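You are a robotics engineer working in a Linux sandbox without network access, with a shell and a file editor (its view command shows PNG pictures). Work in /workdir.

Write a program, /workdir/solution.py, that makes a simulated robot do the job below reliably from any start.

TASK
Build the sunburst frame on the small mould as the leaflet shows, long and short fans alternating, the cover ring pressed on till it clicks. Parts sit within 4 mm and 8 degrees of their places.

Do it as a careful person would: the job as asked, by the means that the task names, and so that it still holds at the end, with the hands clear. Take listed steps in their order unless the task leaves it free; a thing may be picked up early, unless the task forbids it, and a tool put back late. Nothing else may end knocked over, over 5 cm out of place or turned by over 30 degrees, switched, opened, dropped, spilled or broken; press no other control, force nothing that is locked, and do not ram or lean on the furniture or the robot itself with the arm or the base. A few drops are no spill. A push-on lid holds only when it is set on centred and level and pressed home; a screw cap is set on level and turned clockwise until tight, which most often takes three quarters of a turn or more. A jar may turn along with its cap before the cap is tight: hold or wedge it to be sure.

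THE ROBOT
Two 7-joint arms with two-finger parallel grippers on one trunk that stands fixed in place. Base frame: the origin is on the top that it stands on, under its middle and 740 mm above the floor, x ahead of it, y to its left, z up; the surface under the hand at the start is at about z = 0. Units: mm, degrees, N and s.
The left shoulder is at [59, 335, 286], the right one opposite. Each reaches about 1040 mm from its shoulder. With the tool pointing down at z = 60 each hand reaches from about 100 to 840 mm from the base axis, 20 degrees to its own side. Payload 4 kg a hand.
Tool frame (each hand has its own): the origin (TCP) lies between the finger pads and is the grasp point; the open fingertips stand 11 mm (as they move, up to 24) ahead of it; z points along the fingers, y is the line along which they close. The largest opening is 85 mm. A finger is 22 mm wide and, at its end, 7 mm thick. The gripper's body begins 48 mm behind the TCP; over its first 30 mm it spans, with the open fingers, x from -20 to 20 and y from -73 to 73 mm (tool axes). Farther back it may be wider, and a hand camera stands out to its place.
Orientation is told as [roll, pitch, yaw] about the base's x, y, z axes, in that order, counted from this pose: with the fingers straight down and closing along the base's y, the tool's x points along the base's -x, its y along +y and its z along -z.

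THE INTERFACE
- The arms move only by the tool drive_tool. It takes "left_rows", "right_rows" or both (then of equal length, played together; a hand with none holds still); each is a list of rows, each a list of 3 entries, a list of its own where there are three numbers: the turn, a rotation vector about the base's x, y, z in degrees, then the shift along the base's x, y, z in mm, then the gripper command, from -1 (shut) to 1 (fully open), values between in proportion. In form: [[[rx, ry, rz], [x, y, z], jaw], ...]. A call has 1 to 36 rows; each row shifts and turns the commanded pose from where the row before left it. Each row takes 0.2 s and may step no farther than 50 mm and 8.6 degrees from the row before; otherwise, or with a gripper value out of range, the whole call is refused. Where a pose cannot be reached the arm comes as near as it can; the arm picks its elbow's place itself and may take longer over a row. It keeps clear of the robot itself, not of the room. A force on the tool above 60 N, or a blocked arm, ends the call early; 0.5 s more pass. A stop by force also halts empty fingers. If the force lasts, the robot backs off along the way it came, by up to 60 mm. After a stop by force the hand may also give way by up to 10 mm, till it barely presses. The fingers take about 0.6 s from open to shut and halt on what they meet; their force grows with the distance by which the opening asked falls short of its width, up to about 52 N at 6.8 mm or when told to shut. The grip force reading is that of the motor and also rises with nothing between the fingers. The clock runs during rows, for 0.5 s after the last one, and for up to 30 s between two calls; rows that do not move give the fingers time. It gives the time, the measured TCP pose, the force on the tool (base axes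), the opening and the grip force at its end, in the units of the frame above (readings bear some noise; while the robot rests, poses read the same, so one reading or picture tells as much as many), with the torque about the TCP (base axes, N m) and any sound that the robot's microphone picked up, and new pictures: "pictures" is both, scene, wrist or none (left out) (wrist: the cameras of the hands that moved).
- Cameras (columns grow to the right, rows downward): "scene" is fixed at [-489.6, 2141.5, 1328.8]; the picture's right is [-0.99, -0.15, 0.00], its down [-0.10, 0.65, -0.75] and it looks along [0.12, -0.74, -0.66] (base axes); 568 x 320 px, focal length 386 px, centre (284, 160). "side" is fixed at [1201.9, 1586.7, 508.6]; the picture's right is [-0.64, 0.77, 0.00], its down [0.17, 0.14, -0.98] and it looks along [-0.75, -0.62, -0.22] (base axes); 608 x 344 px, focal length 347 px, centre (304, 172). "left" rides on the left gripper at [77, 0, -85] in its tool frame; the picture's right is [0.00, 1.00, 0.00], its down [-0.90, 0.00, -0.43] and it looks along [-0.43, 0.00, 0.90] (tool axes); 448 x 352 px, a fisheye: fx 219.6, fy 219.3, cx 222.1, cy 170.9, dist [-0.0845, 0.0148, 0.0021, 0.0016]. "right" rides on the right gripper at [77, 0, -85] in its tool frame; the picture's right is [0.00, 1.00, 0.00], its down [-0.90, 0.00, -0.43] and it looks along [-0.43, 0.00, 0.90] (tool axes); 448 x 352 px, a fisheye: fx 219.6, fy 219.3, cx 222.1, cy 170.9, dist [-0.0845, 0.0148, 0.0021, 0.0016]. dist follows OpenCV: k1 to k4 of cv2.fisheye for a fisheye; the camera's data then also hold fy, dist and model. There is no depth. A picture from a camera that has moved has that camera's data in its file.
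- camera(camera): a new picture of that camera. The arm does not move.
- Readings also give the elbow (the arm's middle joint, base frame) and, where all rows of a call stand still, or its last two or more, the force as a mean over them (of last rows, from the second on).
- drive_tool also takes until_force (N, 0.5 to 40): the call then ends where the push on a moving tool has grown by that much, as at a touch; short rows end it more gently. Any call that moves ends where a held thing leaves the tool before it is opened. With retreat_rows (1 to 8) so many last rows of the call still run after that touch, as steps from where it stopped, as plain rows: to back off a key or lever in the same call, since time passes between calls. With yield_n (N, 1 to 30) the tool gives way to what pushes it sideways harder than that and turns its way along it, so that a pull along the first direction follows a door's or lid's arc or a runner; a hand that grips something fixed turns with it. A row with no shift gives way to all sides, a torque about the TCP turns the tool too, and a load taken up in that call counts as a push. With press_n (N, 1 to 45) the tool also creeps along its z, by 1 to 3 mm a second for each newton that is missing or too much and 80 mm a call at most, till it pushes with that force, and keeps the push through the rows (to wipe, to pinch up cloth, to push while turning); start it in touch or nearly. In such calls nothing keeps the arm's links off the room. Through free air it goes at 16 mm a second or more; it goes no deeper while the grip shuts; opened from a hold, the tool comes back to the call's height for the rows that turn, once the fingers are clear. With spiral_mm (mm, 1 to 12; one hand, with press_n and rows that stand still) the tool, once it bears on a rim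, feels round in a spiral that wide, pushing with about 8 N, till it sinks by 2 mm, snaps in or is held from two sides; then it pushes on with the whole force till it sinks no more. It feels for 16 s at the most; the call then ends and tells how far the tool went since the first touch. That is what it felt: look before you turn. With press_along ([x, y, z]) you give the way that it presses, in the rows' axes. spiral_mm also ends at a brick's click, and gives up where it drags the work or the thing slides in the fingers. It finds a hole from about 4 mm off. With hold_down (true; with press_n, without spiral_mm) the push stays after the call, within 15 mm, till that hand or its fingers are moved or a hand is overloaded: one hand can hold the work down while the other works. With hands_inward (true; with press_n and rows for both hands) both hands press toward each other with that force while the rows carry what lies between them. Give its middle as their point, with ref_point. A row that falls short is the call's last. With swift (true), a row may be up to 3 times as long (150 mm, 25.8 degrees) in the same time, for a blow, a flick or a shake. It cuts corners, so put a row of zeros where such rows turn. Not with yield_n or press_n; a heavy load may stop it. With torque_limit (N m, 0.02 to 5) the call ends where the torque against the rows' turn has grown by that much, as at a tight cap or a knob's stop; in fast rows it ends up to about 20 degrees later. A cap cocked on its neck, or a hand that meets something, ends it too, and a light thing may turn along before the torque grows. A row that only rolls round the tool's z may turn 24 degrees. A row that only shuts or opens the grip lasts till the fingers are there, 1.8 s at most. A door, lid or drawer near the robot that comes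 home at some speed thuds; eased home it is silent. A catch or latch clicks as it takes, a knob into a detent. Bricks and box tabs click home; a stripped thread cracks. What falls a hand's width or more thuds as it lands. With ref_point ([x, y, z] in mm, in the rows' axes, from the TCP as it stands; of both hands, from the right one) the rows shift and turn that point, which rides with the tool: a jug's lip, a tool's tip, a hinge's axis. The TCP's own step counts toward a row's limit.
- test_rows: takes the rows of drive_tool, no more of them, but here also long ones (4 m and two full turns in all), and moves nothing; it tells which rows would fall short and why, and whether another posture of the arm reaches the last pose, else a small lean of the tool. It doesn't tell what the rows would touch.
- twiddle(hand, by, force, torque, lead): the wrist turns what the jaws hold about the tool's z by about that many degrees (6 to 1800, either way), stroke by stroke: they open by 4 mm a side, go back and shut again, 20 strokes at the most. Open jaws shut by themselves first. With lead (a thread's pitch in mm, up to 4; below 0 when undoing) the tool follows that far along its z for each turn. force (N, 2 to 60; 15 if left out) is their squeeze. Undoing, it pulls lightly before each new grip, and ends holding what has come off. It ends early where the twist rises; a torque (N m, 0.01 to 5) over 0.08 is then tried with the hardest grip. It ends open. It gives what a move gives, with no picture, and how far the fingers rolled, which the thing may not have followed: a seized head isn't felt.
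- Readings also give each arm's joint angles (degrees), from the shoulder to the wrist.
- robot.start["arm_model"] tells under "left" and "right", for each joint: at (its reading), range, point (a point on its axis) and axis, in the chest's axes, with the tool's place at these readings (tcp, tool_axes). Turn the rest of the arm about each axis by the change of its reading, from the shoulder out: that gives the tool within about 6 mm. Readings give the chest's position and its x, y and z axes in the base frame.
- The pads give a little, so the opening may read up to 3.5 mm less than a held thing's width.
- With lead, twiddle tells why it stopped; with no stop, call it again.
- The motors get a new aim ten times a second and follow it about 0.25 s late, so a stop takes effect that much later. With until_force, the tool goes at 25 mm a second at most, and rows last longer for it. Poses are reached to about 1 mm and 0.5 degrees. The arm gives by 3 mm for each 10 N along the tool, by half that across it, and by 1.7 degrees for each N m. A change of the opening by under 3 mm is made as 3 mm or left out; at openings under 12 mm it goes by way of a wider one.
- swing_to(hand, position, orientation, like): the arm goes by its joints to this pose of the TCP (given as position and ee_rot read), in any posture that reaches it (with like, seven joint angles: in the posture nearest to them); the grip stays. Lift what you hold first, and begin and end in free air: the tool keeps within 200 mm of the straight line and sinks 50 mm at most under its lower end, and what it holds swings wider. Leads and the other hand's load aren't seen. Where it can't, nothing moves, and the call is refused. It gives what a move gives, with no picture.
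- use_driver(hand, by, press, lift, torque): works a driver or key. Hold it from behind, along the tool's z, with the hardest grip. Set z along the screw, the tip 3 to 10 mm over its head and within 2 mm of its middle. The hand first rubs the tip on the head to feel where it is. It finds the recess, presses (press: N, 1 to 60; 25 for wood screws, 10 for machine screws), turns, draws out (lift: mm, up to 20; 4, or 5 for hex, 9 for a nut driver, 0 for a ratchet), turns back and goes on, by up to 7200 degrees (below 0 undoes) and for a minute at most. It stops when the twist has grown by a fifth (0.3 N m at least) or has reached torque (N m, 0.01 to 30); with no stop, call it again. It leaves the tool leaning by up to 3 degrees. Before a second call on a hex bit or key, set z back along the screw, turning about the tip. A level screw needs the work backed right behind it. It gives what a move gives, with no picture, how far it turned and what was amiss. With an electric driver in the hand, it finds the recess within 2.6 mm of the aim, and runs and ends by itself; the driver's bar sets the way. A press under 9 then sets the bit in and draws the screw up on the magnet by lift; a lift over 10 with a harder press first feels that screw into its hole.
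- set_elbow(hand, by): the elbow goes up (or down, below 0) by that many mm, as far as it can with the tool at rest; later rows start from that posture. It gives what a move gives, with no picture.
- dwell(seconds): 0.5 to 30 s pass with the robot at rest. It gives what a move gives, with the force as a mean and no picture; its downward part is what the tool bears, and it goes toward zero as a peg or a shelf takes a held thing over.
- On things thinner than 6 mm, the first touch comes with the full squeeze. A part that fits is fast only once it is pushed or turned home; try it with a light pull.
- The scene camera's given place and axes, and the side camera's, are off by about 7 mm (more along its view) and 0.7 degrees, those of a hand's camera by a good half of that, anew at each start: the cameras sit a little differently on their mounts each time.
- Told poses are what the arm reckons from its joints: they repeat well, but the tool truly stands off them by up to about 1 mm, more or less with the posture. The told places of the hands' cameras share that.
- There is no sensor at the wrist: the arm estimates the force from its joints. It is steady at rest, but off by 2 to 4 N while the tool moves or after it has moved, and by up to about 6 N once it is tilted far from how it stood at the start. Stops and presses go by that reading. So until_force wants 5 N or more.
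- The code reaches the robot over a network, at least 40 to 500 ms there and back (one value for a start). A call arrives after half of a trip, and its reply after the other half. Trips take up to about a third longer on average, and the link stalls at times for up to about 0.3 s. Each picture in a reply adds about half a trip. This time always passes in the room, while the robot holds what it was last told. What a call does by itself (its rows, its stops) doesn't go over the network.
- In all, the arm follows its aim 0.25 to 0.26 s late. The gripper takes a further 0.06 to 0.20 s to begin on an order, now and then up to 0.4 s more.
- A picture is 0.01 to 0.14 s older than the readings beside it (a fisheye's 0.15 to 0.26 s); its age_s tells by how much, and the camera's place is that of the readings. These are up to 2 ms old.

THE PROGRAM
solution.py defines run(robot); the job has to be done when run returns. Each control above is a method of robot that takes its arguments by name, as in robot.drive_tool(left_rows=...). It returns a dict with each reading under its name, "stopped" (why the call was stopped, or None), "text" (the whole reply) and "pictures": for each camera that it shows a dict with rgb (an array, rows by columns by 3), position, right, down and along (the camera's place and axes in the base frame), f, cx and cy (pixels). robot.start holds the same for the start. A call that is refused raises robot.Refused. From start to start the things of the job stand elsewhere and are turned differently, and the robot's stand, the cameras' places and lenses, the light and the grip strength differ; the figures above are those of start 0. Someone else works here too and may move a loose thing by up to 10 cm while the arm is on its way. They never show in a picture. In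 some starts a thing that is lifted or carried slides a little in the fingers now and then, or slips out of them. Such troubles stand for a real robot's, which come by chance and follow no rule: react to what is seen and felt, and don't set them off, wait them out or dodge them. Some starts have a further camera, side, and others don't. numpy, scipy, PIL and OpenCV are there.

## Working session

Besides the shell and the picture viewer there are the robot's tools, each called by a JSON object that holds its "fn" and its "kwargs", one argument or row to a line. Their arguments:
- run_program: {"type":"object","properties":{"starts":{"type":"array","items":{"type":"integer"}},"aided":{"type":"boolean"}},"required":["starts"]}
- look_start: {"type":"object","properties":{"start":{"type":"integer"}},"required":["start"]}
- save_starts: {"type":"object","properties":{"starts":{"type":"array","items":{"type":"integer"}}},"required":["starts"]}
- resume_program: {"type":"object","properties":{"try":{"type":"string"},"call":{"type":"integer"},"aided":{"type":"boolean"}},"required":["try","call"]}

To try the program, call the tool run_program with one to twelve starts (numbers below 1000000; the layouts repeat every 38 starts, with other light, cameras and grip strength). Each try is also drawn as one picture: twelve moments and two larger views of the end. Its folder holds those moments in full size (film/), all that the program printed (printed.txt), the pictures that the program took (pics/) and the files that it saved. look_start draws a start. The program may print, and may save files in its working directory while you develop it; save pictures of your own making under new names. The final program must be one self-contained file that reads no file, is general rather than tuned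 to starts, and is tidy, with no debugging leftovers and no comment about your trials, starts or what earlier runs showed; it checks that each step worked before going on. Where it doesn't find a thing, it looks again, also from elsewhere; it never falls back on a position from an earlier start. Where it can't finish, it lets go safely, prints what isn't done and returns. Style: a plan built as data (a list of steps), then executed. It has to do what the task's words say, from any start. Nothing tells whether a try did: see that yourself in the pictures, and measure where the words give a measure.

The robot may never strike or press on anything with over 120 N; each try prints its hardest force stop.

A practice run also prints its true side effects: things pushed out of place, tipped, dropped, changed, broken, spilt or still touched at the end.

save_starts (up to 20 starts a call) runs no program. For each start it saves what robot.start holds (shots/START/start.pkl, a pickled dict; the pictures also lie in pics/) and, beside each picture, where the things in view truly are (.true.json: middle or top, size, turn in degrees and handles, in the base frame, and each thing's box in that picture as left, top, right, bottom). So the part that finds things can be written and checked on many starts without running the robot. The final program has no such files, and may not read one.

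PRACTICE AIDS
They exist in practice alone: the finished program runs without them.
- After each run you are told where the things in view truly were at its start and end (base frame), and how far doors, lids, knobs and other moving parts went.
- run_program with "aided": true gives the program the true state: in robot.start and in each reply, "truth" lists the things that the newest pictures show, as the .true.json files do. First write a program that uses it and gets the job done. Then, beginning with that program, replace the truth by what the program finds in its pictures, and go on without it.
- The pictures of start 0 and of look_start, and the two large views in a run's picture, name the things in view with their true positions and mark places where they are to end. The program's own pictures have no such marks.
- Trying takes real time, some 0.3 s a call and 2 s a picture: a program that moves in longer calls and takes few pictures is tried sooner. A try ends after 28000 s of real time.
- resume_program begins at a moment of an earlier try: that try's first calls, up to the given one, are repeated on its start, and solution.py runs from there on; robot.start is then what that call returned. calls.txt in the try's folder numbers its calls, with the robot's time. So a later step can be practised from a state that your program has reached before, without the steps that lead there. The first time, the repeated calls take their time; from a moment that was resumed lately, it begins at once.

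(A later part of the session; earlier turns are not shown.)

View /workdir/runs/011_start28/film.png

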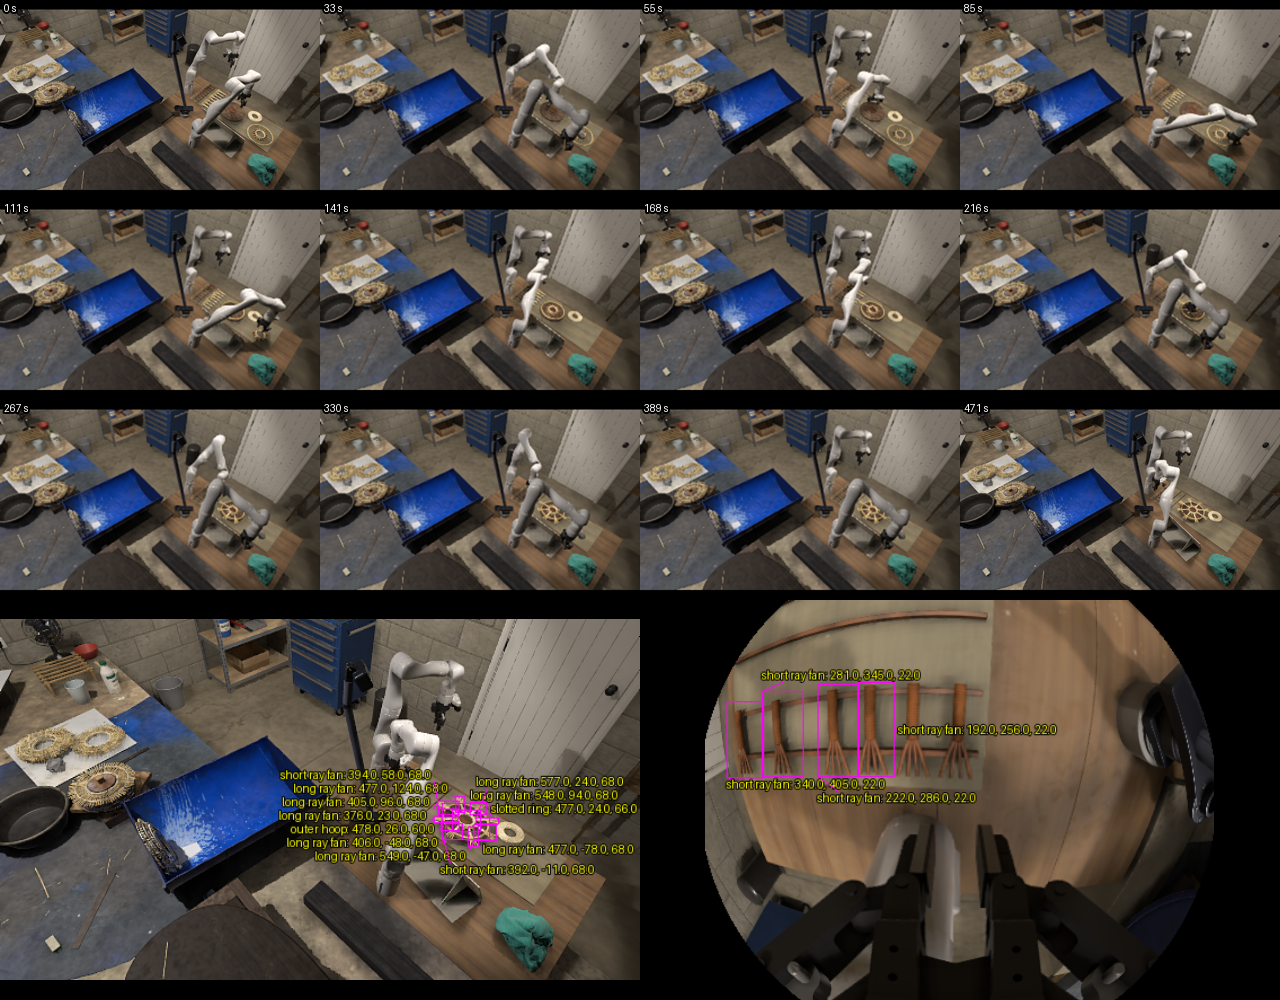

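```bash
cd /workdir && cat mk.sh && wc -l src/* && cat src/a_geometry.py src/b_outlines.py src/c_vision.py
```

```text
#!/bin/sh
cd /workdir; cat src/[a-z]_*.py > final.py
if [ "$1" = final ]; then cp final.py solution.py; else cat final.py $1 dev_tail.py > solution.py; fi
python3 -m py_compile solution.py && wc -l final.py
   79 src/a_geometry.py
   71 src/b_outlines.py
  196 src/c_vision.py
  131 src/d_arm.py
  398 src/e_builder.py
  875 total
"""Builds the sunburst frame on the small mould, in the order of the leaflet.

Parts are found by fitting their known outlines to the pictures of the hand cameras. Each one is
looked at twice before it is taken, measured again in the fingers, set down by touch and checked
in its place. Lengths are in mm and angles in degrees; a pose is a 4 x 4 matrix in the base frame.
"""
from dataclasses import dataclass, field

import cv2
import numpy as np
from scipy.ndimage import map_coordinates, maximum_filter
from scipy.optimize import least_squares
from scipy.spatial.transform import Rotation

# ---------------------------------------------------------------- poses

X, Y, Z = np.eye(3)
DOWN = np.diag([-1.0, 1.0, -1.0, 1.0])
inv = np.linalg.inv
norm = np.linalg.norm


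def pose(at=(0, 0, 0), turn=(0, 0, 0)):
    """The pose with this origin and this rotation vector."""
    result = np.eye(4)
    result[:3, :3] = Rotation.from_rotvec(np.radians(turn)).as_matrix()
    result[:3, 3] = at
    return result


def level(at, yaw=0.0):
    return pose(at, yaw * Z)


def carry(frame, points):
    return np.asarray(points, float) @ frame[:3, :3].T + frame[:3, 3]


def shifted(frame, by):
    return pose(by) @ frame


def at_height(frame, z):
    return shifted(frame, (z - frame[2, 3]) * Z)


def turn_of(frame):
    return Rotation.from_matrix(frame[:3, :3]).as_rotvec(degrees=True)


def bearing(vector):
    return np.degrees(np.arctan2(vector[1], vector[0]))


def yaw_of(frame):
    return bearing(frame[:3, 0])


def tilt_of(frame):
    return np.degrees(np.arccos(min(1.0, abs(frame[2, 2]))))


def heading(yaw):
    return np.array([np.cos(np.radians(yaw)), np.sin(np.radians(yaw)), 0.0])


def wrap(angle, period=360.0):
    return (angle + period / 2) % period - period / 2


def apart(a, b):
    """The level distance between two poses."""
    return norm(a[:2, 3] - b[:2, 3])


def unit(vectors):
    return vectors / (norm(vectors, axis=-1, keepdims=True) + 1e-9)


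# ---------------------------------------------------------------- outlines of the parts

# A tint is two ways of weighing red, green and blue. A part is higher than what lies around it in
# at least one of them: in brightness where it is lit, and in hue where it lies in a shadow.
CREAM = ((-0.5, 2.0, -0.5), (-2.5, 2.5, 0.0))
STRAW = ((0.5, 1.25, -1.0), (1.5, 1.5, -3.0))
RED = ((1.75, -0.75, -0.75), (2.2, -0.9, -1.3))
BROWN = ((1.75, -0.6, -1.15), (1.5, -1.5, 0.0))
WOOD = ((1.0, 0.25, -0.25), (2.0, -0.5, -0.5))
UNCLEAR = np.nan


class Outline:
    """A part's edges in its own frame, in short pieces that run from `point` by `tangent` either way.
    An edge lies `radius` beside its point, as a rod's does. Where the `wall` beneath an edge faces
    the camera, the edge shows that much lower."""

    def __init__(self, edges, middle=(0, 0, 0), period=0.0):
        self.point, self.tangent, self.outward, self.tint, self.radius, self.wall, self.group = (
            np.array(column, float) for column in zip(*edges))
        self.middle, self.period = np.array(middle, float), period


def circle(r, z, facing, tint, radius=0.0, wall=0.0, group=0, count=64):
    return [(r * heading(a) + z * Z, 2 * heading(a + 90), facing * heading(a), tint, radius, wall, group)
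            for a in np.arange(count) * 360 / count]


def rod(start, end, parts, sides, tint, radius, group):
    along = unit(end - start)
    return [(start + part * (end - start), 2.4 * along, side * np.cross(Z, along), tint, radius, 0.0, group)
            for part in parts for side in sides]


def mould_outline(rim=120.7, rim_z=-6.0, boss=33.9, boss_z=3.8):
    return Outline(circle(rim, rim_z, 1, BROWN, 2.0, UNCLEAR, count=96)
                   + circle(boss, boss_z, 1, BROWN, 0.7, UNCLEAR, 1))


def hoop_outline(r=110.0, z=6.0, tube=4.6):
    return Outline(circle(r, z, 1, STRAW, tube) + circle(r, z, -1, STRAW, tube, group=1))


def ring_outline(outer=41.7, inner=37.8, collar_z=16.2, slot=15.3, teeth=63.3, teeth_z=17.5):
    edges = circle(outer, collar_z, 1, CREAM, 1.8, UNCLEAR) + circle(inner, collar_z, -1, CREAM, 1.8, UNCLEAR)
    for angle in np.arange(16) * 22.5:
        out, across, tooth = heading(angle), heading(angle + 90), heading(angle + 11.25)
        edges += [(r * out + side * slot / 2 * across + teeth_z * Z, 2 * out, -side * across, WOOD, 0.0, 0.0, 1)
                  for r in (52, 58) for side in (-1, 1)]
        edges.append((teeth * tooth + teeth_z * Z, 2 * np.cross(Z, tooth), tooth, WOOD, 0.0, 0.0, 1))
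    return Outline(edges, period=22.5)


def cover_outline(outer=63.5, inner=33.0, z=17.2, wall=8.5):
    return Outline(circle(outer, z, 1, CREAM, 2.0, wall) + circle(inner, z, -1, CREAM, 2.0, UNCLEAR, 1))


def fan_outline(length, spread, stem_tint, tint, held=False, stem=5.7, ray=1.9, root=4.5):
    edges = rod(0 * X, 54 * X, np.linspace(0.1, 0.9, 9), (-1, 1), stem_tint, stem, 0)
    for y in (-3, -1.5, 0, 1.5, 3):
        rim = np.sqrt(stem ** 2 - y ** 2)
        edges.append(((0, y, rim), 1.2 * Y, -X, stem_tint, 0.0, 2 * rim if held else UNCLEAR, 0))
    for place in (-1, -1 / 3, 1 / 3, 1):
        start, end = 54 * X + place * root * Y, length * X + place * spread * Y
        edges += rod(start, end, (0.55, 0.67, 0.79, 0.91), (-1, 1), tint, ray, 1)
        if abs(place) == 1:
            edges += rod(start, end, (0.2, 0.37), (place,), tint, ray, 1)
        edges += [(end, 0.8 * Y, X, tint, 0.8, 0.0, 1)] * 2
    return Outline(edges, middle=(length / 2, 0, 0), period=360.0)


# ---------------------------------------------------------------- seeing

EDGE_STEP = 0.07        # the least relative step in colour that counts as an edge
DARK = 8.0              # steps count for less where the picture is about this dark
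FIELD = 1.02            # the usable half angle of a hand camera, in radians


def fingertip(opening):
    """How far the fingertips stand ahead of the TCP."""
    return np.interp(opening, [0, 25, 45, 65, 85], [23.3, 23.0, 20.9, 17.0, 10.1])


class View:
    """A hand camera's picture, with the hand's state and the camera's mounting error."""

    def __init__(self, picture, tool, opening, mount):
        axes = np.stack([picture[key] for key in ("right", "down", "along")], axis=1)
        self.told = pose(picture["position"])
        self.told[:3, :3] = Rotation.from_matrix(axes).as_matrix()
        self.camera = self.told @ mount
        self.tool, self.opening = tool, opening
        self.focal = np.array([picture["f"], picture.get("fy", picture["f"])])
        self.centre = np.array([picture["cx"], picture["cy"]])
        self.lens = np.r_[1.0, picture["dist"]][::-1]
        self.colours = cv2.GaussianBlur(np.asarray(picture["rgb"], np.float32) + 2, (0, 0), 0.7)

    def project(self, points, camera=None):
        local = carry(inv(self.camera if camera is None else camera), points)
        across = norm(local[..., :2], axis=-1) + 1e-9
        angle = np.minimum(np.arctan2(across, local[..., 2]), 1.4)
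        scale = angle * np.polyval(self.lens, angle ** 2) / across
        return self.centre + self.focal * local[..., :2] * scale[..., None]

    def shows(self, points):
        """Which points lie inside the picture and are not behind the gripper."""
        pixels = self.project(points)
        size = np.array(self.colours.shape[1::-1])
        seen = ((pixels > 4) & (pixels < size - 5)).all(-1)
        seen &= unit(points - self.camera[:3, 3]) @ self.camera[:3, 2] > np.cos(FIELD)
        local = carry(inv(self.tool), points)
        eye = (inv(self.tool) @ self.camera)[:3, 3]
        for x in (14, 0, -12):
            part = (eye[0] - x) / np.maximum(eye[0] - local[..., 0], 1e-6)
            out = abs(eye[1] + part * (local[..., 1] - eye[1])) - self.opening / 2
            back = fingertip(self.opening) - eye[2] - part * (local[..., 2] - eye[2])
            pad = (back > -2) & (out > -1) & (out < 10)
            links = (back > 26) & (out > -1 - self.opening / 6) & (out < 12 + 2 * (back - 26))
            seen &= ~((part < 1) & (pad | links | (back > 76)))
        return seen

    def silhouette(self, outline, frame):
        """Where the outline's edges lie on the part as seen from here, and which ones show."""
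        sight = unit(outline.point - carry(inv(frame), self.camera[:3, 3]))
        side = unit(np.cross(outline.tangent, sight))
        side *= np.sign((side * outline.outward).sum(1))[:, None]
        wall = np.where((sight * outline.outward).sum(1) < -0.03, outline.wall, 0.0)
        points = outline.point + side * outline.radius[:, None] - np.outer(np.nan_to_num(wall), Z)
        return points, side, ~np.isnan(wall) & self.shows(carry(frame, points))

    def edges(self, outline, frame, reach):
        """Looks up to `reach` pixels across each edge of the outline for that edge."""
        points, side, seen = self.silhouette(outline, frame)
        index, points, side = np.flatnonzero(seen), points[seen], side[seen]
        pixels = self.project(carry(frame, points))
        along = self.project(carry(frame, points + outline.tangent[seen])) - pixels
        normal = unit(along)[:, ::-1] * [-1, 1]
        scale = ((self.project(carry(frame, points + side)) - pixels) * normal).sum(1)
        normal *= np.sign(scale)[:, None]
        offsets = np.arange(-reach - 2, reach + 2.1, 0.5)
        grid = (pixels[:, None, None] + offsets[:, None, None] * normal[:, None, None]
                + np.linspace(-1, 1, 5)[:, None] * along[:, None, None])
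        values = np.stack([map_coordinates(self.colours[..., i], [grid[..., 1], grid[..., 0]], order=1,
                                           mode="nearest").mean(2) for i in range(3)], 1)
        usual = values.mean(2, keepdims=True)
        profile = outline.tint[seen] @ (values / usual) / (1 + DARK / usual.mean(1, keepdims=True))
        step = sum(np.roll(profile, i, 2) - np.roll(profile, -i, 2) for i in (1, 2, 3))[..., 3:-3] / 3
        before, here, after, offsets = step[..., :-2], step[..., 1:-1], step[..., 2:], offsets[4:-4]
        peaks = np.where((here >= before) & (here > after) & (here > EDGE_STEP), here, 0.0)
        exact = offsets + np.clip(0.25 * (before - after) / np.minimum(before - 2 * here + after, -1e-6), -0.25, 0.25)
        weights = np.sqrt(np.minimum(peaks, 0.3)) * np.exp(-(offsets / reach) ** 2)
        best = (np.arange(len(index)),
                *np.divmod(np.argmax(weights.reshape(-1, 2 * len(offsets)), 1), len(offsets)))
        miss, found = exact[best], peaks[best] > 0
        close = found & (abs(miss) < np.maximum(1.2, abs(scale)))
        return Edges(self, points[found], (pixels + miss[:, None] * normal)[found], normal[found], index, index[close])


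@dataclass
class Edges:
    """Points of a part, matched with the edges found for them in one view."""
    view: View
    points: np.ndarray
    pixels: np.ndarray
    normal: np.ndarray
    expected: np.ndarray    # the pieces of the outline that should show
    borne_out: np.ndarray   # those that do, at their places

    def errors(self, frame, camera=None):
        return ((self.view.project(carry(frame, self.points), camera) - self.pixels) * self.normal).sum(1)


def support(outline, frame, view):
    """The share of the outline's visible edges that the view bears out, for its worst group."""
    edges = view.edges(outline, frame, 2.0)
    if len(edges.expected) < 0.2 * len(outline.point):
        return 0.0
    expected, hits = outline.group[edges.expected], outline.group[edges.borne_out]
    return min(((hits == group).sum() + 1) / ((expected == group).sum() + 2) for group in set(expected))


def nudged(frame, change, pivot=(0, 0, 0)):
    """The pose, shifted and turned about a point of its own by six small numbers."""
    return frame @ pose(np.add(change[:3], pivot), change[3:]) @ pose(np.negative(pivot))


def fit(outline, frame, views, slack, reaches=(5, 3, 2, 1.5)):
    """Fits a part's pose to the views; `slack` is how far it may shift and turn on each own axis."""
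    slack = np.asarray(slack, float)
    change = np.zeros(6)
    for reach in reaches:
        matches = [view.edges(outline, nudged(frame, change * slack, outline.middle), reach) for view in views]

        def errors(trial):
            moved = nudged(frame, trial * slack, outline.middle)
            return np.concatenate([match.errors(moved) for match in matches])

        for _ in range(3):
            error = errors(change)
            slope = np.stack([errors(change + 1e-3 * axis) - error for axis in np.eye(6)], 1) / 1e-3
            weighted = slope.T / (1 + (3 * error / reach) ** 2)
            change -= np.linalg.solve(weighted @ slope + np.eye(6), weighted @ error + change)
    return nudged(frame, change * slack, outline.middle)


def edge_maps(view, tint, xs, ys, z):
    """For 16 directions, how clearly each cell of a level plane shows an edge that faces that way."""
    points = np.stack(np.broadcast_arrays(xs[:, None], ys[None, :], z), -1)
    flat = cv2.remap(view.colours, view.project(points).astype(np.float32), None, cv2.INTER_LINEAR)
    flat = cv2.GaussianBlur(flat, (0, 0), 0.8)
    slopes = np.stack(np.gradient(flat, axis=(0, 1)), -2) / (cv2.blur(flat, (7, 7)) + 2)[:, :, None]
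    slope = 0.0
    for weights in np.reshape(tint, (2, 3)):
        tinted = slopes @ weights
        slope = slope + tinted / (0.04 + norm(tinted, axis=-1, keepdims=True))
    slope *= view.shows(points)[..., None]
    return [(-50 * slope @ heading(22.5 * k)[:2]).astype(np.int16) for k in range(16)]


def spot(outline, view, around, half, heights, most):
    """The level poses within `half` of a place at which the view looks most like the outline."""
    cell = np.clip((view.camera[2, 3] - np.mean(heights)) / 190, 1.2, 2.0)
    points = outline.point + outline.outward * outline.radius[:, None] - outline.middle
    rim = int(norm(points[:, :2], axis=1).max() / cell) + 2
    size = 2 * int(half / cell)
    xs, ys = (around[i] + cell * (np.arange(size + 2 * rim) - rim - size / 2) for i in (0, 1))
    layers = [(tuple(tint.flat), 4 * round(z / 4)) for tint, z in zip(outline.tint, outline.point[:, 2])]
    best = np.zeros((size, size), np.int16)
    best_yaw, best_height = np.zeros((2, size, size))
    for height in heights:
        maps = {layer: edge_maps(view, layer[0], xs, ys, height + layer[1]) for layer in set(layers)}
        for yaw in np.arange(0, outline.period, 3.0) if outline.period else [0.0]:
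            cells = np.rint(carry(level((0, 0, 0), yaw), points)[:, :2] / cell).astype(int) + rim
            facing = np.rint((bearing(outline.outward.T) + yaw) / 22.5).astype(int) % 16
            score = np.zeros_like(best)
            for layer, (i, j), k in zip(layers, cells, facing):
                score += maps[layer][k][i:i + size, j:j + size]
            better = score > best
            best[better], best_yaw[better], best_height[better] = score[better], yaw, height
    peaks = np.argwhere((best == maximum_filter(best, int(24 / cell))) & (best > 18 * len(points)))
    peaks = sorted(map(tuple, peaks), key=lambda peak: -best[peak])[:most]
    return [level((xs[i + rim], ys[j + rim], best_height[i, j]), best_yaw[i, j]) @ pose(-outline.middle)
            for i, j in peaks]


def calibrate(outline, frame, views):
    """Finds a camera's mounting error, and the place of a level thing of known height, together."""
    slack = np.array([4, 4, 4, 0.5, 0.5, 0.5])
    change = np.zeros(8)

    def unpack(trial):
        return pose(trial[:3], trial[3:6]), shifted(frame, (trial[6], trial[7], 0))

    for reach in (10, 6, 3, 2, 1.5):
        matches = [view.edges(outline, unpack(change)[1], reach) for view in views]

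        def errors(trial):
            mount, moved = unpack(trial)
            return np.concatenate([match.errors(moved, match.view.told @ mount) for match in matches]
                                  + [trial[:6] / slack])

        change = least_squares(errors, change, loss="cauchy", f_scale=reach / 3, max_nfev=15).x
        for view in views:
            view.camera = view.told @ unpack(change)[0]
    return unpack(change)
```

```bash
cd /workdir && cat src/d_arm.py src/e_builder.py
```

```text
# ---------------------------------------------------------------- the arms

WRIST = 309.5               # from the TCP back to the centre of the wrist
REACH = (285.0, 708.0)      # the least and the most between shoulder and wrist
LOW, HIGH = 140.0, 310.0    # heights of the TCP that clear the work, and all else on the table


class Setback(Exception):
    """Something went otherwise than planned, and the step has to be tried again."""


class Unfinished(Exception):
    """A step cannot be done."""


def hand(at, yaw, lean=0.0):
    """A tool pose with the fingers down and the camera behind them, looking along `yaw`."""
    return level(at, yaw) @ pose(turn=lean * Y) @ DOWN


def facing(tool):
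    return yaw_of(tool @ DOWN)


class Arm:
    """One arm with its gripper and its camera."""

    def __init__(self, robot, side):
        self.robot, self.side = robot, side
        self.shoulder = np.add(robot.start["chest position"], robot.start["arm_model"][side]["point"][1])
        self.mount = np.eye(4)
        self.read(robot.start)
        self.aim, self.jaws, self.parked = self.tool, 85.0, False

    def read(self, reply):
        turn = Rotation.from_euler("xyz", reply[self.side + "_ee_rot"], degrees=True)
        self.tool = pose(reply[self.side + "_position"], turn.as_rotvec(degrees=True)) @ DOWN
        self.opening = reply[self.side + "_opening"]
        last_joint = reply[self.side + "_joint angles"][6]
        roughly = 180 + (last_joint if self.side == "right" else -last_joint)
        self.wound = roughly + wrap(self.winding(self.tool) - roughly)

    def outward(self, tool):
        return bearing(tool[:3, 3] - self.shoulder)

    def winding(self, tool):
        """How far the wrist is wound at a pose; it cannot turn on past 0 or 360."""
        return (facing(tool) - self.outward(tool)) % 360

    def nearest(self, tool):
        """The pose, shifted level by as little as it takes to bring it within reach."""
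        wrist = carry(tool, -WRIST * Z) - self.shoulder
        limits = np.sqrt(np.maximum(np.square(REACH) - wrist[2] ** 2, 0))
        out = norm(wrist[:2])
        return shifted(tool, (np.clip(out, *limits) - out) * heading(bearing(wrist)))

    def reaches(self, tool):
        return apart(tool, self.nearest(tool)) < 0.01

    def rows(self, goals, step):
        rows, start, wound = [], self.aim, self.wound
        for goal in goals:
            turn = wrap(facing(goal) - facing(start))
            wound += turn - wrap(self.outward(goal) - self.outward(start))
            if abs(wound - 180) > (180 if abs(turn) > 20 else 195):
                turn, wound = turn + wound % 360 - wound, wound % 360
            shift = goal[:3, 3] - start[:3, 3]
            tilt = turn_of(inv(start) @ pose(turn=-turn * Z) @ goal)
            count = int(max(norm(shift) / step, (abs(turn) + norm(tilt)) / 8.4)) + 1
            way = [pose(turn=part * turn * Z) @ start @ pose(turn=part * tilt)
                   for part in np.linspace(0, 1, count + 1)]
            rows += [self.row(turn_of(b @ inv(a)), shift / count) for a, b in zip(way, way[1:])]
            start = goal
        return rows

    def row(self, turn=(0, 0, 0), shift=(0, 0, 0)):
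        return [list(map(float, turn)), list(map(float, shift)), float(self.jaws / 42.5 - 1)]

    def play(self, rows, **options):
        """Sends the rows, and returns the last reply."""
        self.parked = False
        for first in range(0, len(rows), 36):
            reply = self.robot.drive_tool(**{self.side + "_rows": rows[first:first + 36]},
                                          pictures="none", **options)
            self.read(reply)
            if reply["stopped"]:
                self.aim = self.tool
                break
        return reply

    def move(self, *goals, step=40.0):
        """Goes through the poses in free air."""
        stopped = self.play(self.rows(goals, step) + [self.row()])["stopped"]
        error = inv(goals[-1]) @ self.tool
        if stopped or norm(error[:3, 3]) > 4 or norm(turn_of(error)) > 2.5:
            self.aim = self.tool
            raise Setback(stopped or f"the {self.side} arm fell short")
        self.aim = goals[-1] @ pose(0.35 * error[:3, 3], 0.35 * turn_of(error))

    def travel(self, goal, height=LOW, step=40.0):
        """Goes up, across at no less than `height`, and down."""
        top = max(height, self.aim[2, 3], goal[2, 3])
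        self.move(*(self.nearest(at_height(end, top)) for end in (self.aim, goal)), goal, step=step)

    def feel(self, goal, step, force):
        """Goes slowly toward the pose, and tells whether something was met on the way."""
        stopped = self.play(self.rows([goal], step), until_force=force)["stopped"]
        if not stopped:
            self.aim = goal if norm(goal[:3, 3] - self.tool[:3, 3]) < 4 else self.tool
        return bool(stopped)

    def grip(self, opening):
        self.jaws = opening
        self.play([self.row()] * 2)

    def look(self):
        picture = self.robot.camera(camera=self.side)["pictures"][self.side]
        return View(picture, self.tool, self.opening, self.mount)

    def look_at(self, point, yaw, distance, ahead=50.0, aside=0.0):
        """A view of the point with the TCP that far above it."""
        self.travel(self.nearest(hand(carry(level(point, yaw), (ahead, aside, distance)), yaw)))
        return self.look()

    def park(self):
        if not self.parked:
            aside = np.sign(self.shoulder[1]) * 150
            self.travel(hand((self.shoulder[0] + 300, self.shoulder[1] + aside, HIGH), 180))
            self.parked = True


# ---------------------------------------------------------------- the parts and how to hold them

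SLOT = 22.5                     # from one slot of the ring to the next
CLEARANCE = 162.0               # from the mould's axis to just beyond the tips of the long fans
ANY_HEIGHT = (9, 24, 44, 64, 80)    # where a part may lie after a mishap


@dataclass(eq=False)
class Kind:
    name: str
    outline: Outline
    rests: tuple                # the heights at which it lies as laid out
    seat: tuple = ()            # its place: distance from the mould's axis, and height
    grips: tuple = ()           # tool poses in the part's frame
    openings: tuple = ()        # to come around it, when shut on it, and to let it go
    distance: float = 115.0     # from how far above it is looked at
    in_hand: Outline = None     # its outline in the fingers, where that differs

    @property
    def is_fan(self):
        return self.outline.period == 360


def wall_grips(radius, height):
    return tuple(hand(radius * heading(a) + height * Z, a + side)
                 for a in np.arange(16) * SLOT for side in (-90, 90))


def fan_kind(name, *shape):
    grips = tuple(hand((37, 0, 11 * abs(np.sin(np.radians(lean))) - 5), 0, lean) @ pose(-fingertip(12) * Z)
                  for lean in (0, -8, 8, -16, 16, -24, 24))
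    return Kind(name, fan_outline(*shape), (22, 9), (45.3, 68), grips, (27, 11.9, 21),
                in_hand=fan_outline(*shape, held=True))


MOULD = Kind("mould", mould_outline(), (57,))
HOOP = Kind("hoop", hoop_outline(), (9,), (0, 54), wall_grips(110.5, 25.5), (40, 12.5, 24), 190)
RING = Kind("slotted ring", ring_outline(), (9,), (0, 57), wall_grips(48.5, 30.5), (48, 28.3, 40), 135)
COVER = Kind("cover ring", cover_outline(), (9,), (0, 70.5), wall_grips(47.5, 34.2), (54, 36.7, 48), 135)
LONG = fan_kind("long fan", 111.2, 17, CREAM, STRAW)
SHORT = fan_kind("short fan", 91, 14.8, RED, RED)
KINDS = (MOULD, HOOP, RING, COVER, LONG, SHORT)

# Points of the table over which the hands search, and the views from which a camera is calibrated.
STATIONS = [(x, y, 0) for x in (560, 380, 700) for y in (0, 280, -280, 540, -540)]
CALIBRATION = [(-135, 55, 50, 0), (-70, 170, 20, 50), (0, 55, 40, 30),
               (0, 110, 0, -50), (70, 190, 50, -30), (135, 55, 50, 0)]


def middle(kind, frame):
    return carry(frame, kind.outline.middle)


def same(kind, a, b, within):
    """Whether two poses can be those of one part."""
    turned = kind.is_fan and abs(wrap(yaw_of(a) - yaw_of(b))) > 20
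    return norm((middle(kind, a) - middle(kind, b))[:2]) < within and not turned


def turned_to(kind, frame, yaw):
    """The pose of a round part, turned toward this yaw as far as leaves it looking the same."""
    turn = wrap(yaw - yaw_of(frame))
    return frame @ pose(turn=Z * (turn - wrap(turn, kind.outline.period) if kind.outline.period else turn))


def measure(outline, frame, views, slack, reaches=(5, 3, 2, 1.5)):
    """Fits a part's pose. A part that turns out nearly level is taken to be level."""
    slack = np.array(slack) * [1, 1, 1, 1, 1, outline.period > 0]
    found = fit(outline, frame, views, slack, reaches)
    if 0.01 < tilt_of(found) < 2.5:
        flat = level(carry(found, outline.middle), yaw_of(found)) @ pose(-outline.middle)
        found = fit(outline, flat, views, slack * [1, 1, 1, 0, 0, 1], (2, 1.5))
    return found


@dataclass(eq=False)
class Sighting:
    frame: np.ndarray
    worth: float


# ---------------------------------------------------------------- the work

class Builder:
    def __init__(self, robot):
        self.arms = {side: Arm(robot, side) for side in ("left", "right")}
        self.arm = self.arms["left"]
        self.sightings = {kind: [] for kind in KINDS}
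        self.centre = None      # the mould's pose; later the slotted ring's, with slot 0 along its x
        self.ring_yaw = None    # how the slotted ring was laid out
        self.taken_from = None  # the tool's pose where it took what it holds
        self.placed = set()

    def use(self, arm):
        for other in self.arms.values():
            if other is not arm:
                other.park()
        self.arm = arm
        return arm

    def handiest(self, point):
        return min(self.arms.values(), key=lambda arm: norm(point - arm.shoulder) - 120 * (arm is self.arm))

    def seat(self, kind, slot=0, frame=None):
        """Where a part belongs. A round one keeps the turn that it has in `frame`."""
        yaw = yaw_of(self.centre) + slot * SLOT if kind.is_fan or frame is None else yaw_of(frame)
        if kind is RING:
            yaw += wrap(self.ring_yaw - yaw, SLOT)
        return at_height(level(self.centre[:3, 3] + kind.seat[0] * heading(yaw), yaw), kind.seat[1])

    # ------------------------------------------------------------ finding

    def is_loose(self, kind, frame, view):
        """False for a pose inside the mould, and for one that is only a seated fan seen in this view."""
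        if self.centre is None:
            return True
        eye, at = view.camera[:3, 3], middle(kind, frame)
        if at[2] < 45 and norm((at - self.centre[:3, 3])[:2]) < 120:
            return False
        seats = [self.seat(kind, slot) for placed, slot in self.placed if placed is kind]
        return not any(same(kind, shifted(frame, (eye - at) * (seat[2, 3] - at[2]) / (eye[2] - at[2])), seat, 14)
                       for seat in seats)

    def detect(self, kind, view, around, half, heights, tilt=0):
        """The loose parts of a kind that a view shows around a point."""
        frames = [measure(kind.outline, frame, [view], (5, 5, 5, tilt, tilt, 3))
                  for frame in spot(kind.outline, view, around, half, heights, 20 if kind.is_fan else 3)]
        return [Sighting(frame, support(kind.outline, frame, view))
                for frame in frames if self.is_loose(kind, frame, view)]

    def remember(self, kind, sightings):
        """Keeps one sighting of each part; the surest come first, and those that lie on top of others."""
        kept = []
        for sighting in sorted(sightings + self.sightings[kind],
                               key=lambda s: -s.worth * (1 + max(0, s.frame[2, 3] - 26) / 30)):
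            if not any(same(kind, sighting.frame, other.frame, 15) for other in kept):
                kept.append(sighting)
        self.sightings[kind] = kept

    def survey(self, station):
        """Looks at the table from two places high above; only what both views show counts."""
        arm = self.use(self.handiest(np.array(station)))
        views = [arm.look_at(station, 180, HIGH, 20, aside) for aside in (-45, 45)]
        for kind in KINDS:
            if kind.is_fan or (kind, 0) not in self.placed:
                first, second = (self.detect(kind, view, station, 380, kind.rests) for view in views)
                least = 0.25 if kind.is_fan else 0.5
                self.remember(kind, [Sighting(a.frame, 0.6 * min(a.worth, b.worth))
                                     for a in first for b in second
                                     if same(kind, a.frame, b.frame, 9) and min(a.worth, b.worth) > least])

    def comb(self, kind, point):
        """Looks closely, from three sides, for a part that has gone astray near a point."""
        arm = self.arm
        arm.jaws = 85
        for turn in (0, 120, 240):
            view = arm.look_at(point * [1, 1, 0], facing(arm.aim) + turn, kind.distance + 90, 60)
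            self.remember(kind, [s for s in self.detect(kind, view, point, 190, ANY_HEIGHT, 6) if s.worth > 0.55])

    def candidates(self, kind):
        """Gives one sighting after another, and searches the table when they run out."""
        stations = sorted(STATIONS, key=lambda point: norm((point - self.arm.tool[:3, 3])[:2]))
        for station in [None] + (STATIONS if self.centre is None else stations):
            if station:
                self.survey(station)
            for _ in range(12):
                if self.sightings[kind]:
                    yield self.sightings[kind].pop(0).frame
        raise Unfinished(f"no {kind.name} was found")

    def find(self, kind, slot):
        """Finds a loose part, and leaves the open fingers just above it. Returns its pose and the grip."""
        for guess in self.candidates(kind):
            if kind is RING and self.ring_yaw is None:
                self.ring_yaw = yaw_of(guess)
            choice = self.choose(kind, guess, slot)
            if choice is None:
                continue
            arm, grip = self.use(choice[0]), choice[1]
            arm.jaws = kind.openings[0]
            far = arm.look_at(middle(kind, guess), facing(guess @ grip), kind.distance)
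            frame = measure(kind.outline, guess, [far], (5, 5, 3, 2, 2, 3), (12, 6, 3, 2))
            seen = [s for s in self.detect(kind, far, middle(kind, guess), 130, kind.rests) if s.worth > 0.55]
            if support(kind.outline, frame, far) < 0.5:
                self.remember(kind, seen)
                continue
            self.remember(kind, seen + [Sighting(frame, 9.0)])
            self.sightings[kind].pop(0)
            arm.travel(shifted(frame @ grip, 35 * Z), 0)
            near = arm.look()
            found = measure(kind.outline, frame, [far, near], (3, 3, 3, 3, 3, 3))
            if min(support(kind.outline, found, view) for view in (far, near)) > 0.45:
                return found, grip
            self.remember(kind, [Sighting(frame, 1.0)])

    def choose(self, kind, frame, slot):
        """The arm and the grip that best serve both to take the part and to set it down."""
        seat, choices = self.seat(kind, slot, frame), []
        for arm in self.arms.values():
            for grip in kind.grips:
                take, put = frame @ grip, seat @ grip
                if not all(arm.reaches(tool) for tool in (take, shifted(take, 35 * Z), put, shifted(put, 30 * Z))):
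                    continue
                cost = (tilt_of(take) + tilt_of(put)) / 8 + (arm is not self.arm)
                if not kind.is_fan:
                    cost += sum(((arm.winding(tool) - 180) / 70) ** 2 - norm(tool[:2, 3]) / 150
                                + norm(tool[:3, 3] - arm.shoulder) / 300 for tool in (take, put))
                    cost += max(0, 280 - apart(take, self.centre)) / 25
                choices.append((cost, arm, grip))
        return min(choices, key=lambda choice: choice[0])[1:] if choices else None

    def track(self, view):
        """Measures the slotted ring anew, or the mould until the ring is on it."""
        outline = (RING if (RING, 0) in self.placed else MOULD).outline
        found = measure(outline, self.centre, [view], (3, 3, 0, 0, 0, 2))
        if support(outline, found, view) > 0.5:
            self.centre = found

    # ------------------------------------------------------------ handling

    def take(self, kind, frame, grip):
        """Grips the part and lifts it. Returns its pose in the tool's frame."""
        arm = self.arm
        goal = frame @ grip
        arm.move(shifted(goal, 22 * Z))
        if arm.feel(goal, 4, 8) and arm.tool[2, 3] > goal[2, 3] + 3:
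            raise Setback(f"the fingers met something above the {kind.name}")
        arm.grip(0)
        if abs(arm.opening - kind.openings[1]) > 4:
            raise Setback(f"the fingers missed the {kind.name}")
        self.taken_from, held = arm.tool, inv(arm.tool) @ frame
        arm.move(shifted(arm.aim, 12 * Z), step=6)
        return held

    def put(self, kind, slot, held):
        """Carries the part to its place, sets it down by touch and lets it go."""
        arm = self.arm
        seat = self.seat(kind, slot, arm.tool @ held)
        for _ in range(3):
            arm.travel(shifted(self.seat(kind, slot, seat) @ inv(held), 30 * Z), step=30)
            view = arm.look()
            if kind.is_fan:
                self.track(view)
            outline = kind.in_hand or kind.outline
            found = measure(outline, arm.tool @ held, [view], (2, 0.1, 1, 0, 2, 0.1) if kind.is_fan else (2, 2, 1, 2, 2, 2))
            if support(outline, found, view) > 0.3:
                held = inv(arm.tool) @ found
            goal = self.seat(kind, slot, seat) @ inv(held)
            arm.move(shifted(goal, 16 * Z))
            arm.feel(shifted(goal, -4 * Z), 2, 6)
            if arm.tool[2, 3] < goal[2, 3] + 3.5:
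                break
        self.let_go(kind)

    def let_go(self, kind):
        self.arm.grip(kind.openings[2])
        self.taken_from = None
        self.arm.move(shifted(self.arm.aim, 20 * Z), step=10)

    def recover(self, kind):
        """After a setback: sets down what is still held where it was taken, and gets clear."""
        arm = self.arm
        if self.taken_from is not None and abs(arm.opening - kind.openings[1]) < 4:
            arm.travel(shifted(self.taken_from, 20 * Z), step=30)
            arm.feel(shifted(self.taken_from, -3 * Z), 2, 6)
        self.let_go(kind)

    # ------------------------------------------------------------ checking

    def sits(self, kind, slot, views):
        """Whether the views show a part of this kind in its place."""
        seat = self.seat(kind, slot)
        slack = (3, 1, 1.5, 1, 1, 1.5) if kind.is_fan else (3, 3, 2, 2, 2, 3)
        found = measure(kind.outline, seat, views, slack)
        off = middle(kind, found) - middle(kind, seat)
        seen = max(support(kind.outline, found, view) for view in views)
        return seen > 0.4 and norm(off[:2]) < 3 and abs(off[2]) < 3.5 and norm(turn_of(inv(seat) @ found)) < 6

    def check(self, kind, slot):
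        arm = self.arm
        arm.move(shifted(arm.aim, 25 * Z))
        arm.jaws = 60
        view = arm.look_at(self.centre[:3, 3], facing(arm.aim), kind.distance - 10, 85 if kind.is_fan else 50)
        self.track(view)
        if not self.sits(kind, slot, [view]):
            return False
        self.placed.add((kind, slot))
        if kind is RING:
            self.centre = self.seat(RING)
            self.track(view)
        return True

    # ------------------------------------------------------------ the steps

    def calibrate(self, side):
        """Finds the mould, and from views of it how this hand's camera sits on its mount."""
        for guess in self.candidates(MOULD) if self.centre is None else [self.centre] * 2:
            arm = self.use(self.arms[side])
            views = [arm.look_at(guess[:3, 3], arm.outward(guess) + 180 + turn, distance, ahead, aside)
                     for turn, distance, ahead, aside in CALIBRATION]
            mount, frame = calibrate(MOULD.outline, at_height(guess, MOULD.rests[0]), views)
            if np.median([support(MOULD.outline, frame, view) for view in views]) > 0.5:
                arm.mount, self.centre = mount, frame
                self.placed.add((MOULD, 0))
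                return
        raise Unfinished("the mould could not be measured")

    def number_slots(self):
        """Takes for slot 0 the one that points the way the long fans are laid out."""
        if not self.sightings[LONG]:
            self.remember(LONG, [Sighting(next(self.candidates(LONG)), 0.5)])
        yaws = [yaw_of(s.frame) for s in self.sightings[LONG]]
        usual = min(yaws, key=lambda yaw: sum(abs(wrap(yaw - other, 180)) for other in yaws))
        self.centre = turned_to(RING, self.centre, usual)

    def install(self, kind, slot=0):
        """Brings one part to its place."""
        for _ in range(5):
            try:
                frame, grip = self.find(kind, slot)
                self.put(kind, slot, self.take(kind, frame, grip))
                where = self.arm.tool[:3, 3]
                if self.check(kind, slot):
                    return
            except Setback:
                where = self.arm.tool[:3, 3]
                self.recover(kind)
            self.comb(kind, where)
        raise Unfinished(f"the {kind.name} could not be set in its place")

    def inspect(self):
        """Looks at the work from four sides. Returns the parts that are not in their places."""
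        arm = self.use(self.arms["right"])
        arm.jaws, views = 85, []
        for turn in (45, 135, 225, 315):
            views.append(arm.look_at(self.centre[:3, 3], arm.outward(self.centre) + turn, 125, 85))
            self.track(views[-1])
        return [(kind, slot) for kind, slot in sorted(self.placed, key=lambda part: part[1])
                if (kind.is_fan or kind is HOOP) and not self.sits(kind, slot, views)]

    def audit(self):
        """Before the cover goes on: puts right the fans that have shifted."""
        for _ in range(3):
            wrong = [(kind, slot) for kind, slot in self.inspect() if kind.is_fan]
            if not wrong:
                return
            for kind, slot in wrong:
                self.placed.remove((kind, slot))
                self.comb(kind, middle(kind, self.seat(kind, slot)))
                self.install(kind, slot)

    def press(self):
        """Presses the cover ring down with both open fingers, harder and harder, until it clicks."""
        arm = self.arm
        for turn in (0, 90):
            arm.jaws = 85
            top = hand(self.seat(COVER)[:3, 3] + (19 + fingertip(85)) * Z, facing(arm.aim) + turn)
            arm.travel(shifted(top, 10 * Z))
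            arm.feel(shifted(top, -5 * Z), 2, 6)
            clicked = any("heard" in arm.play([arm.row()] * 10, press_n=force) for force in (15, 25, 35, 45))
            arm.aim = arm.tool
            arm.play(arm.rows([shifted(top, 30 * Z)], 10))
            arm.aim = arm.tool
            if clicked:
                return
        raise Unfinished("the cover ring did not click")

    def confirm(self):
        wrong = self.inspect()
        if wrong:
            raise Unfinished("out of place: " + ", ".join(f"{kind.name} {slot}" for kind, slot in wrong))


PLAN = [
    (Builder.calibrate, "left"),
    (Builder.calibrate, "right"),
    (Builder.install, HOOP),
    (Builder.install, RING),
    (Builder.number_slots,),
    *[(Builder.install, LONG, slot) for slot in range(0, 16, 2)],
    *[(Builder.install, SHORT, slot) for slot in range(1, 16, 2)],
    (Builder.audit,),
    (Builder.install, COVER),
    (Builder.press,),
    (Builder.confirm,),
]


def run(robot):
    builder = Builder(robot)
    try:
        for action, *arguments in PLAN:
            action(builder, *arguments)
        print("The sunburst frame is built.")
    except (Unfinished, Setback) as reason:
        print("Not done:", reason)
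    for arm in builder.arms.values():
        arm.park()
```

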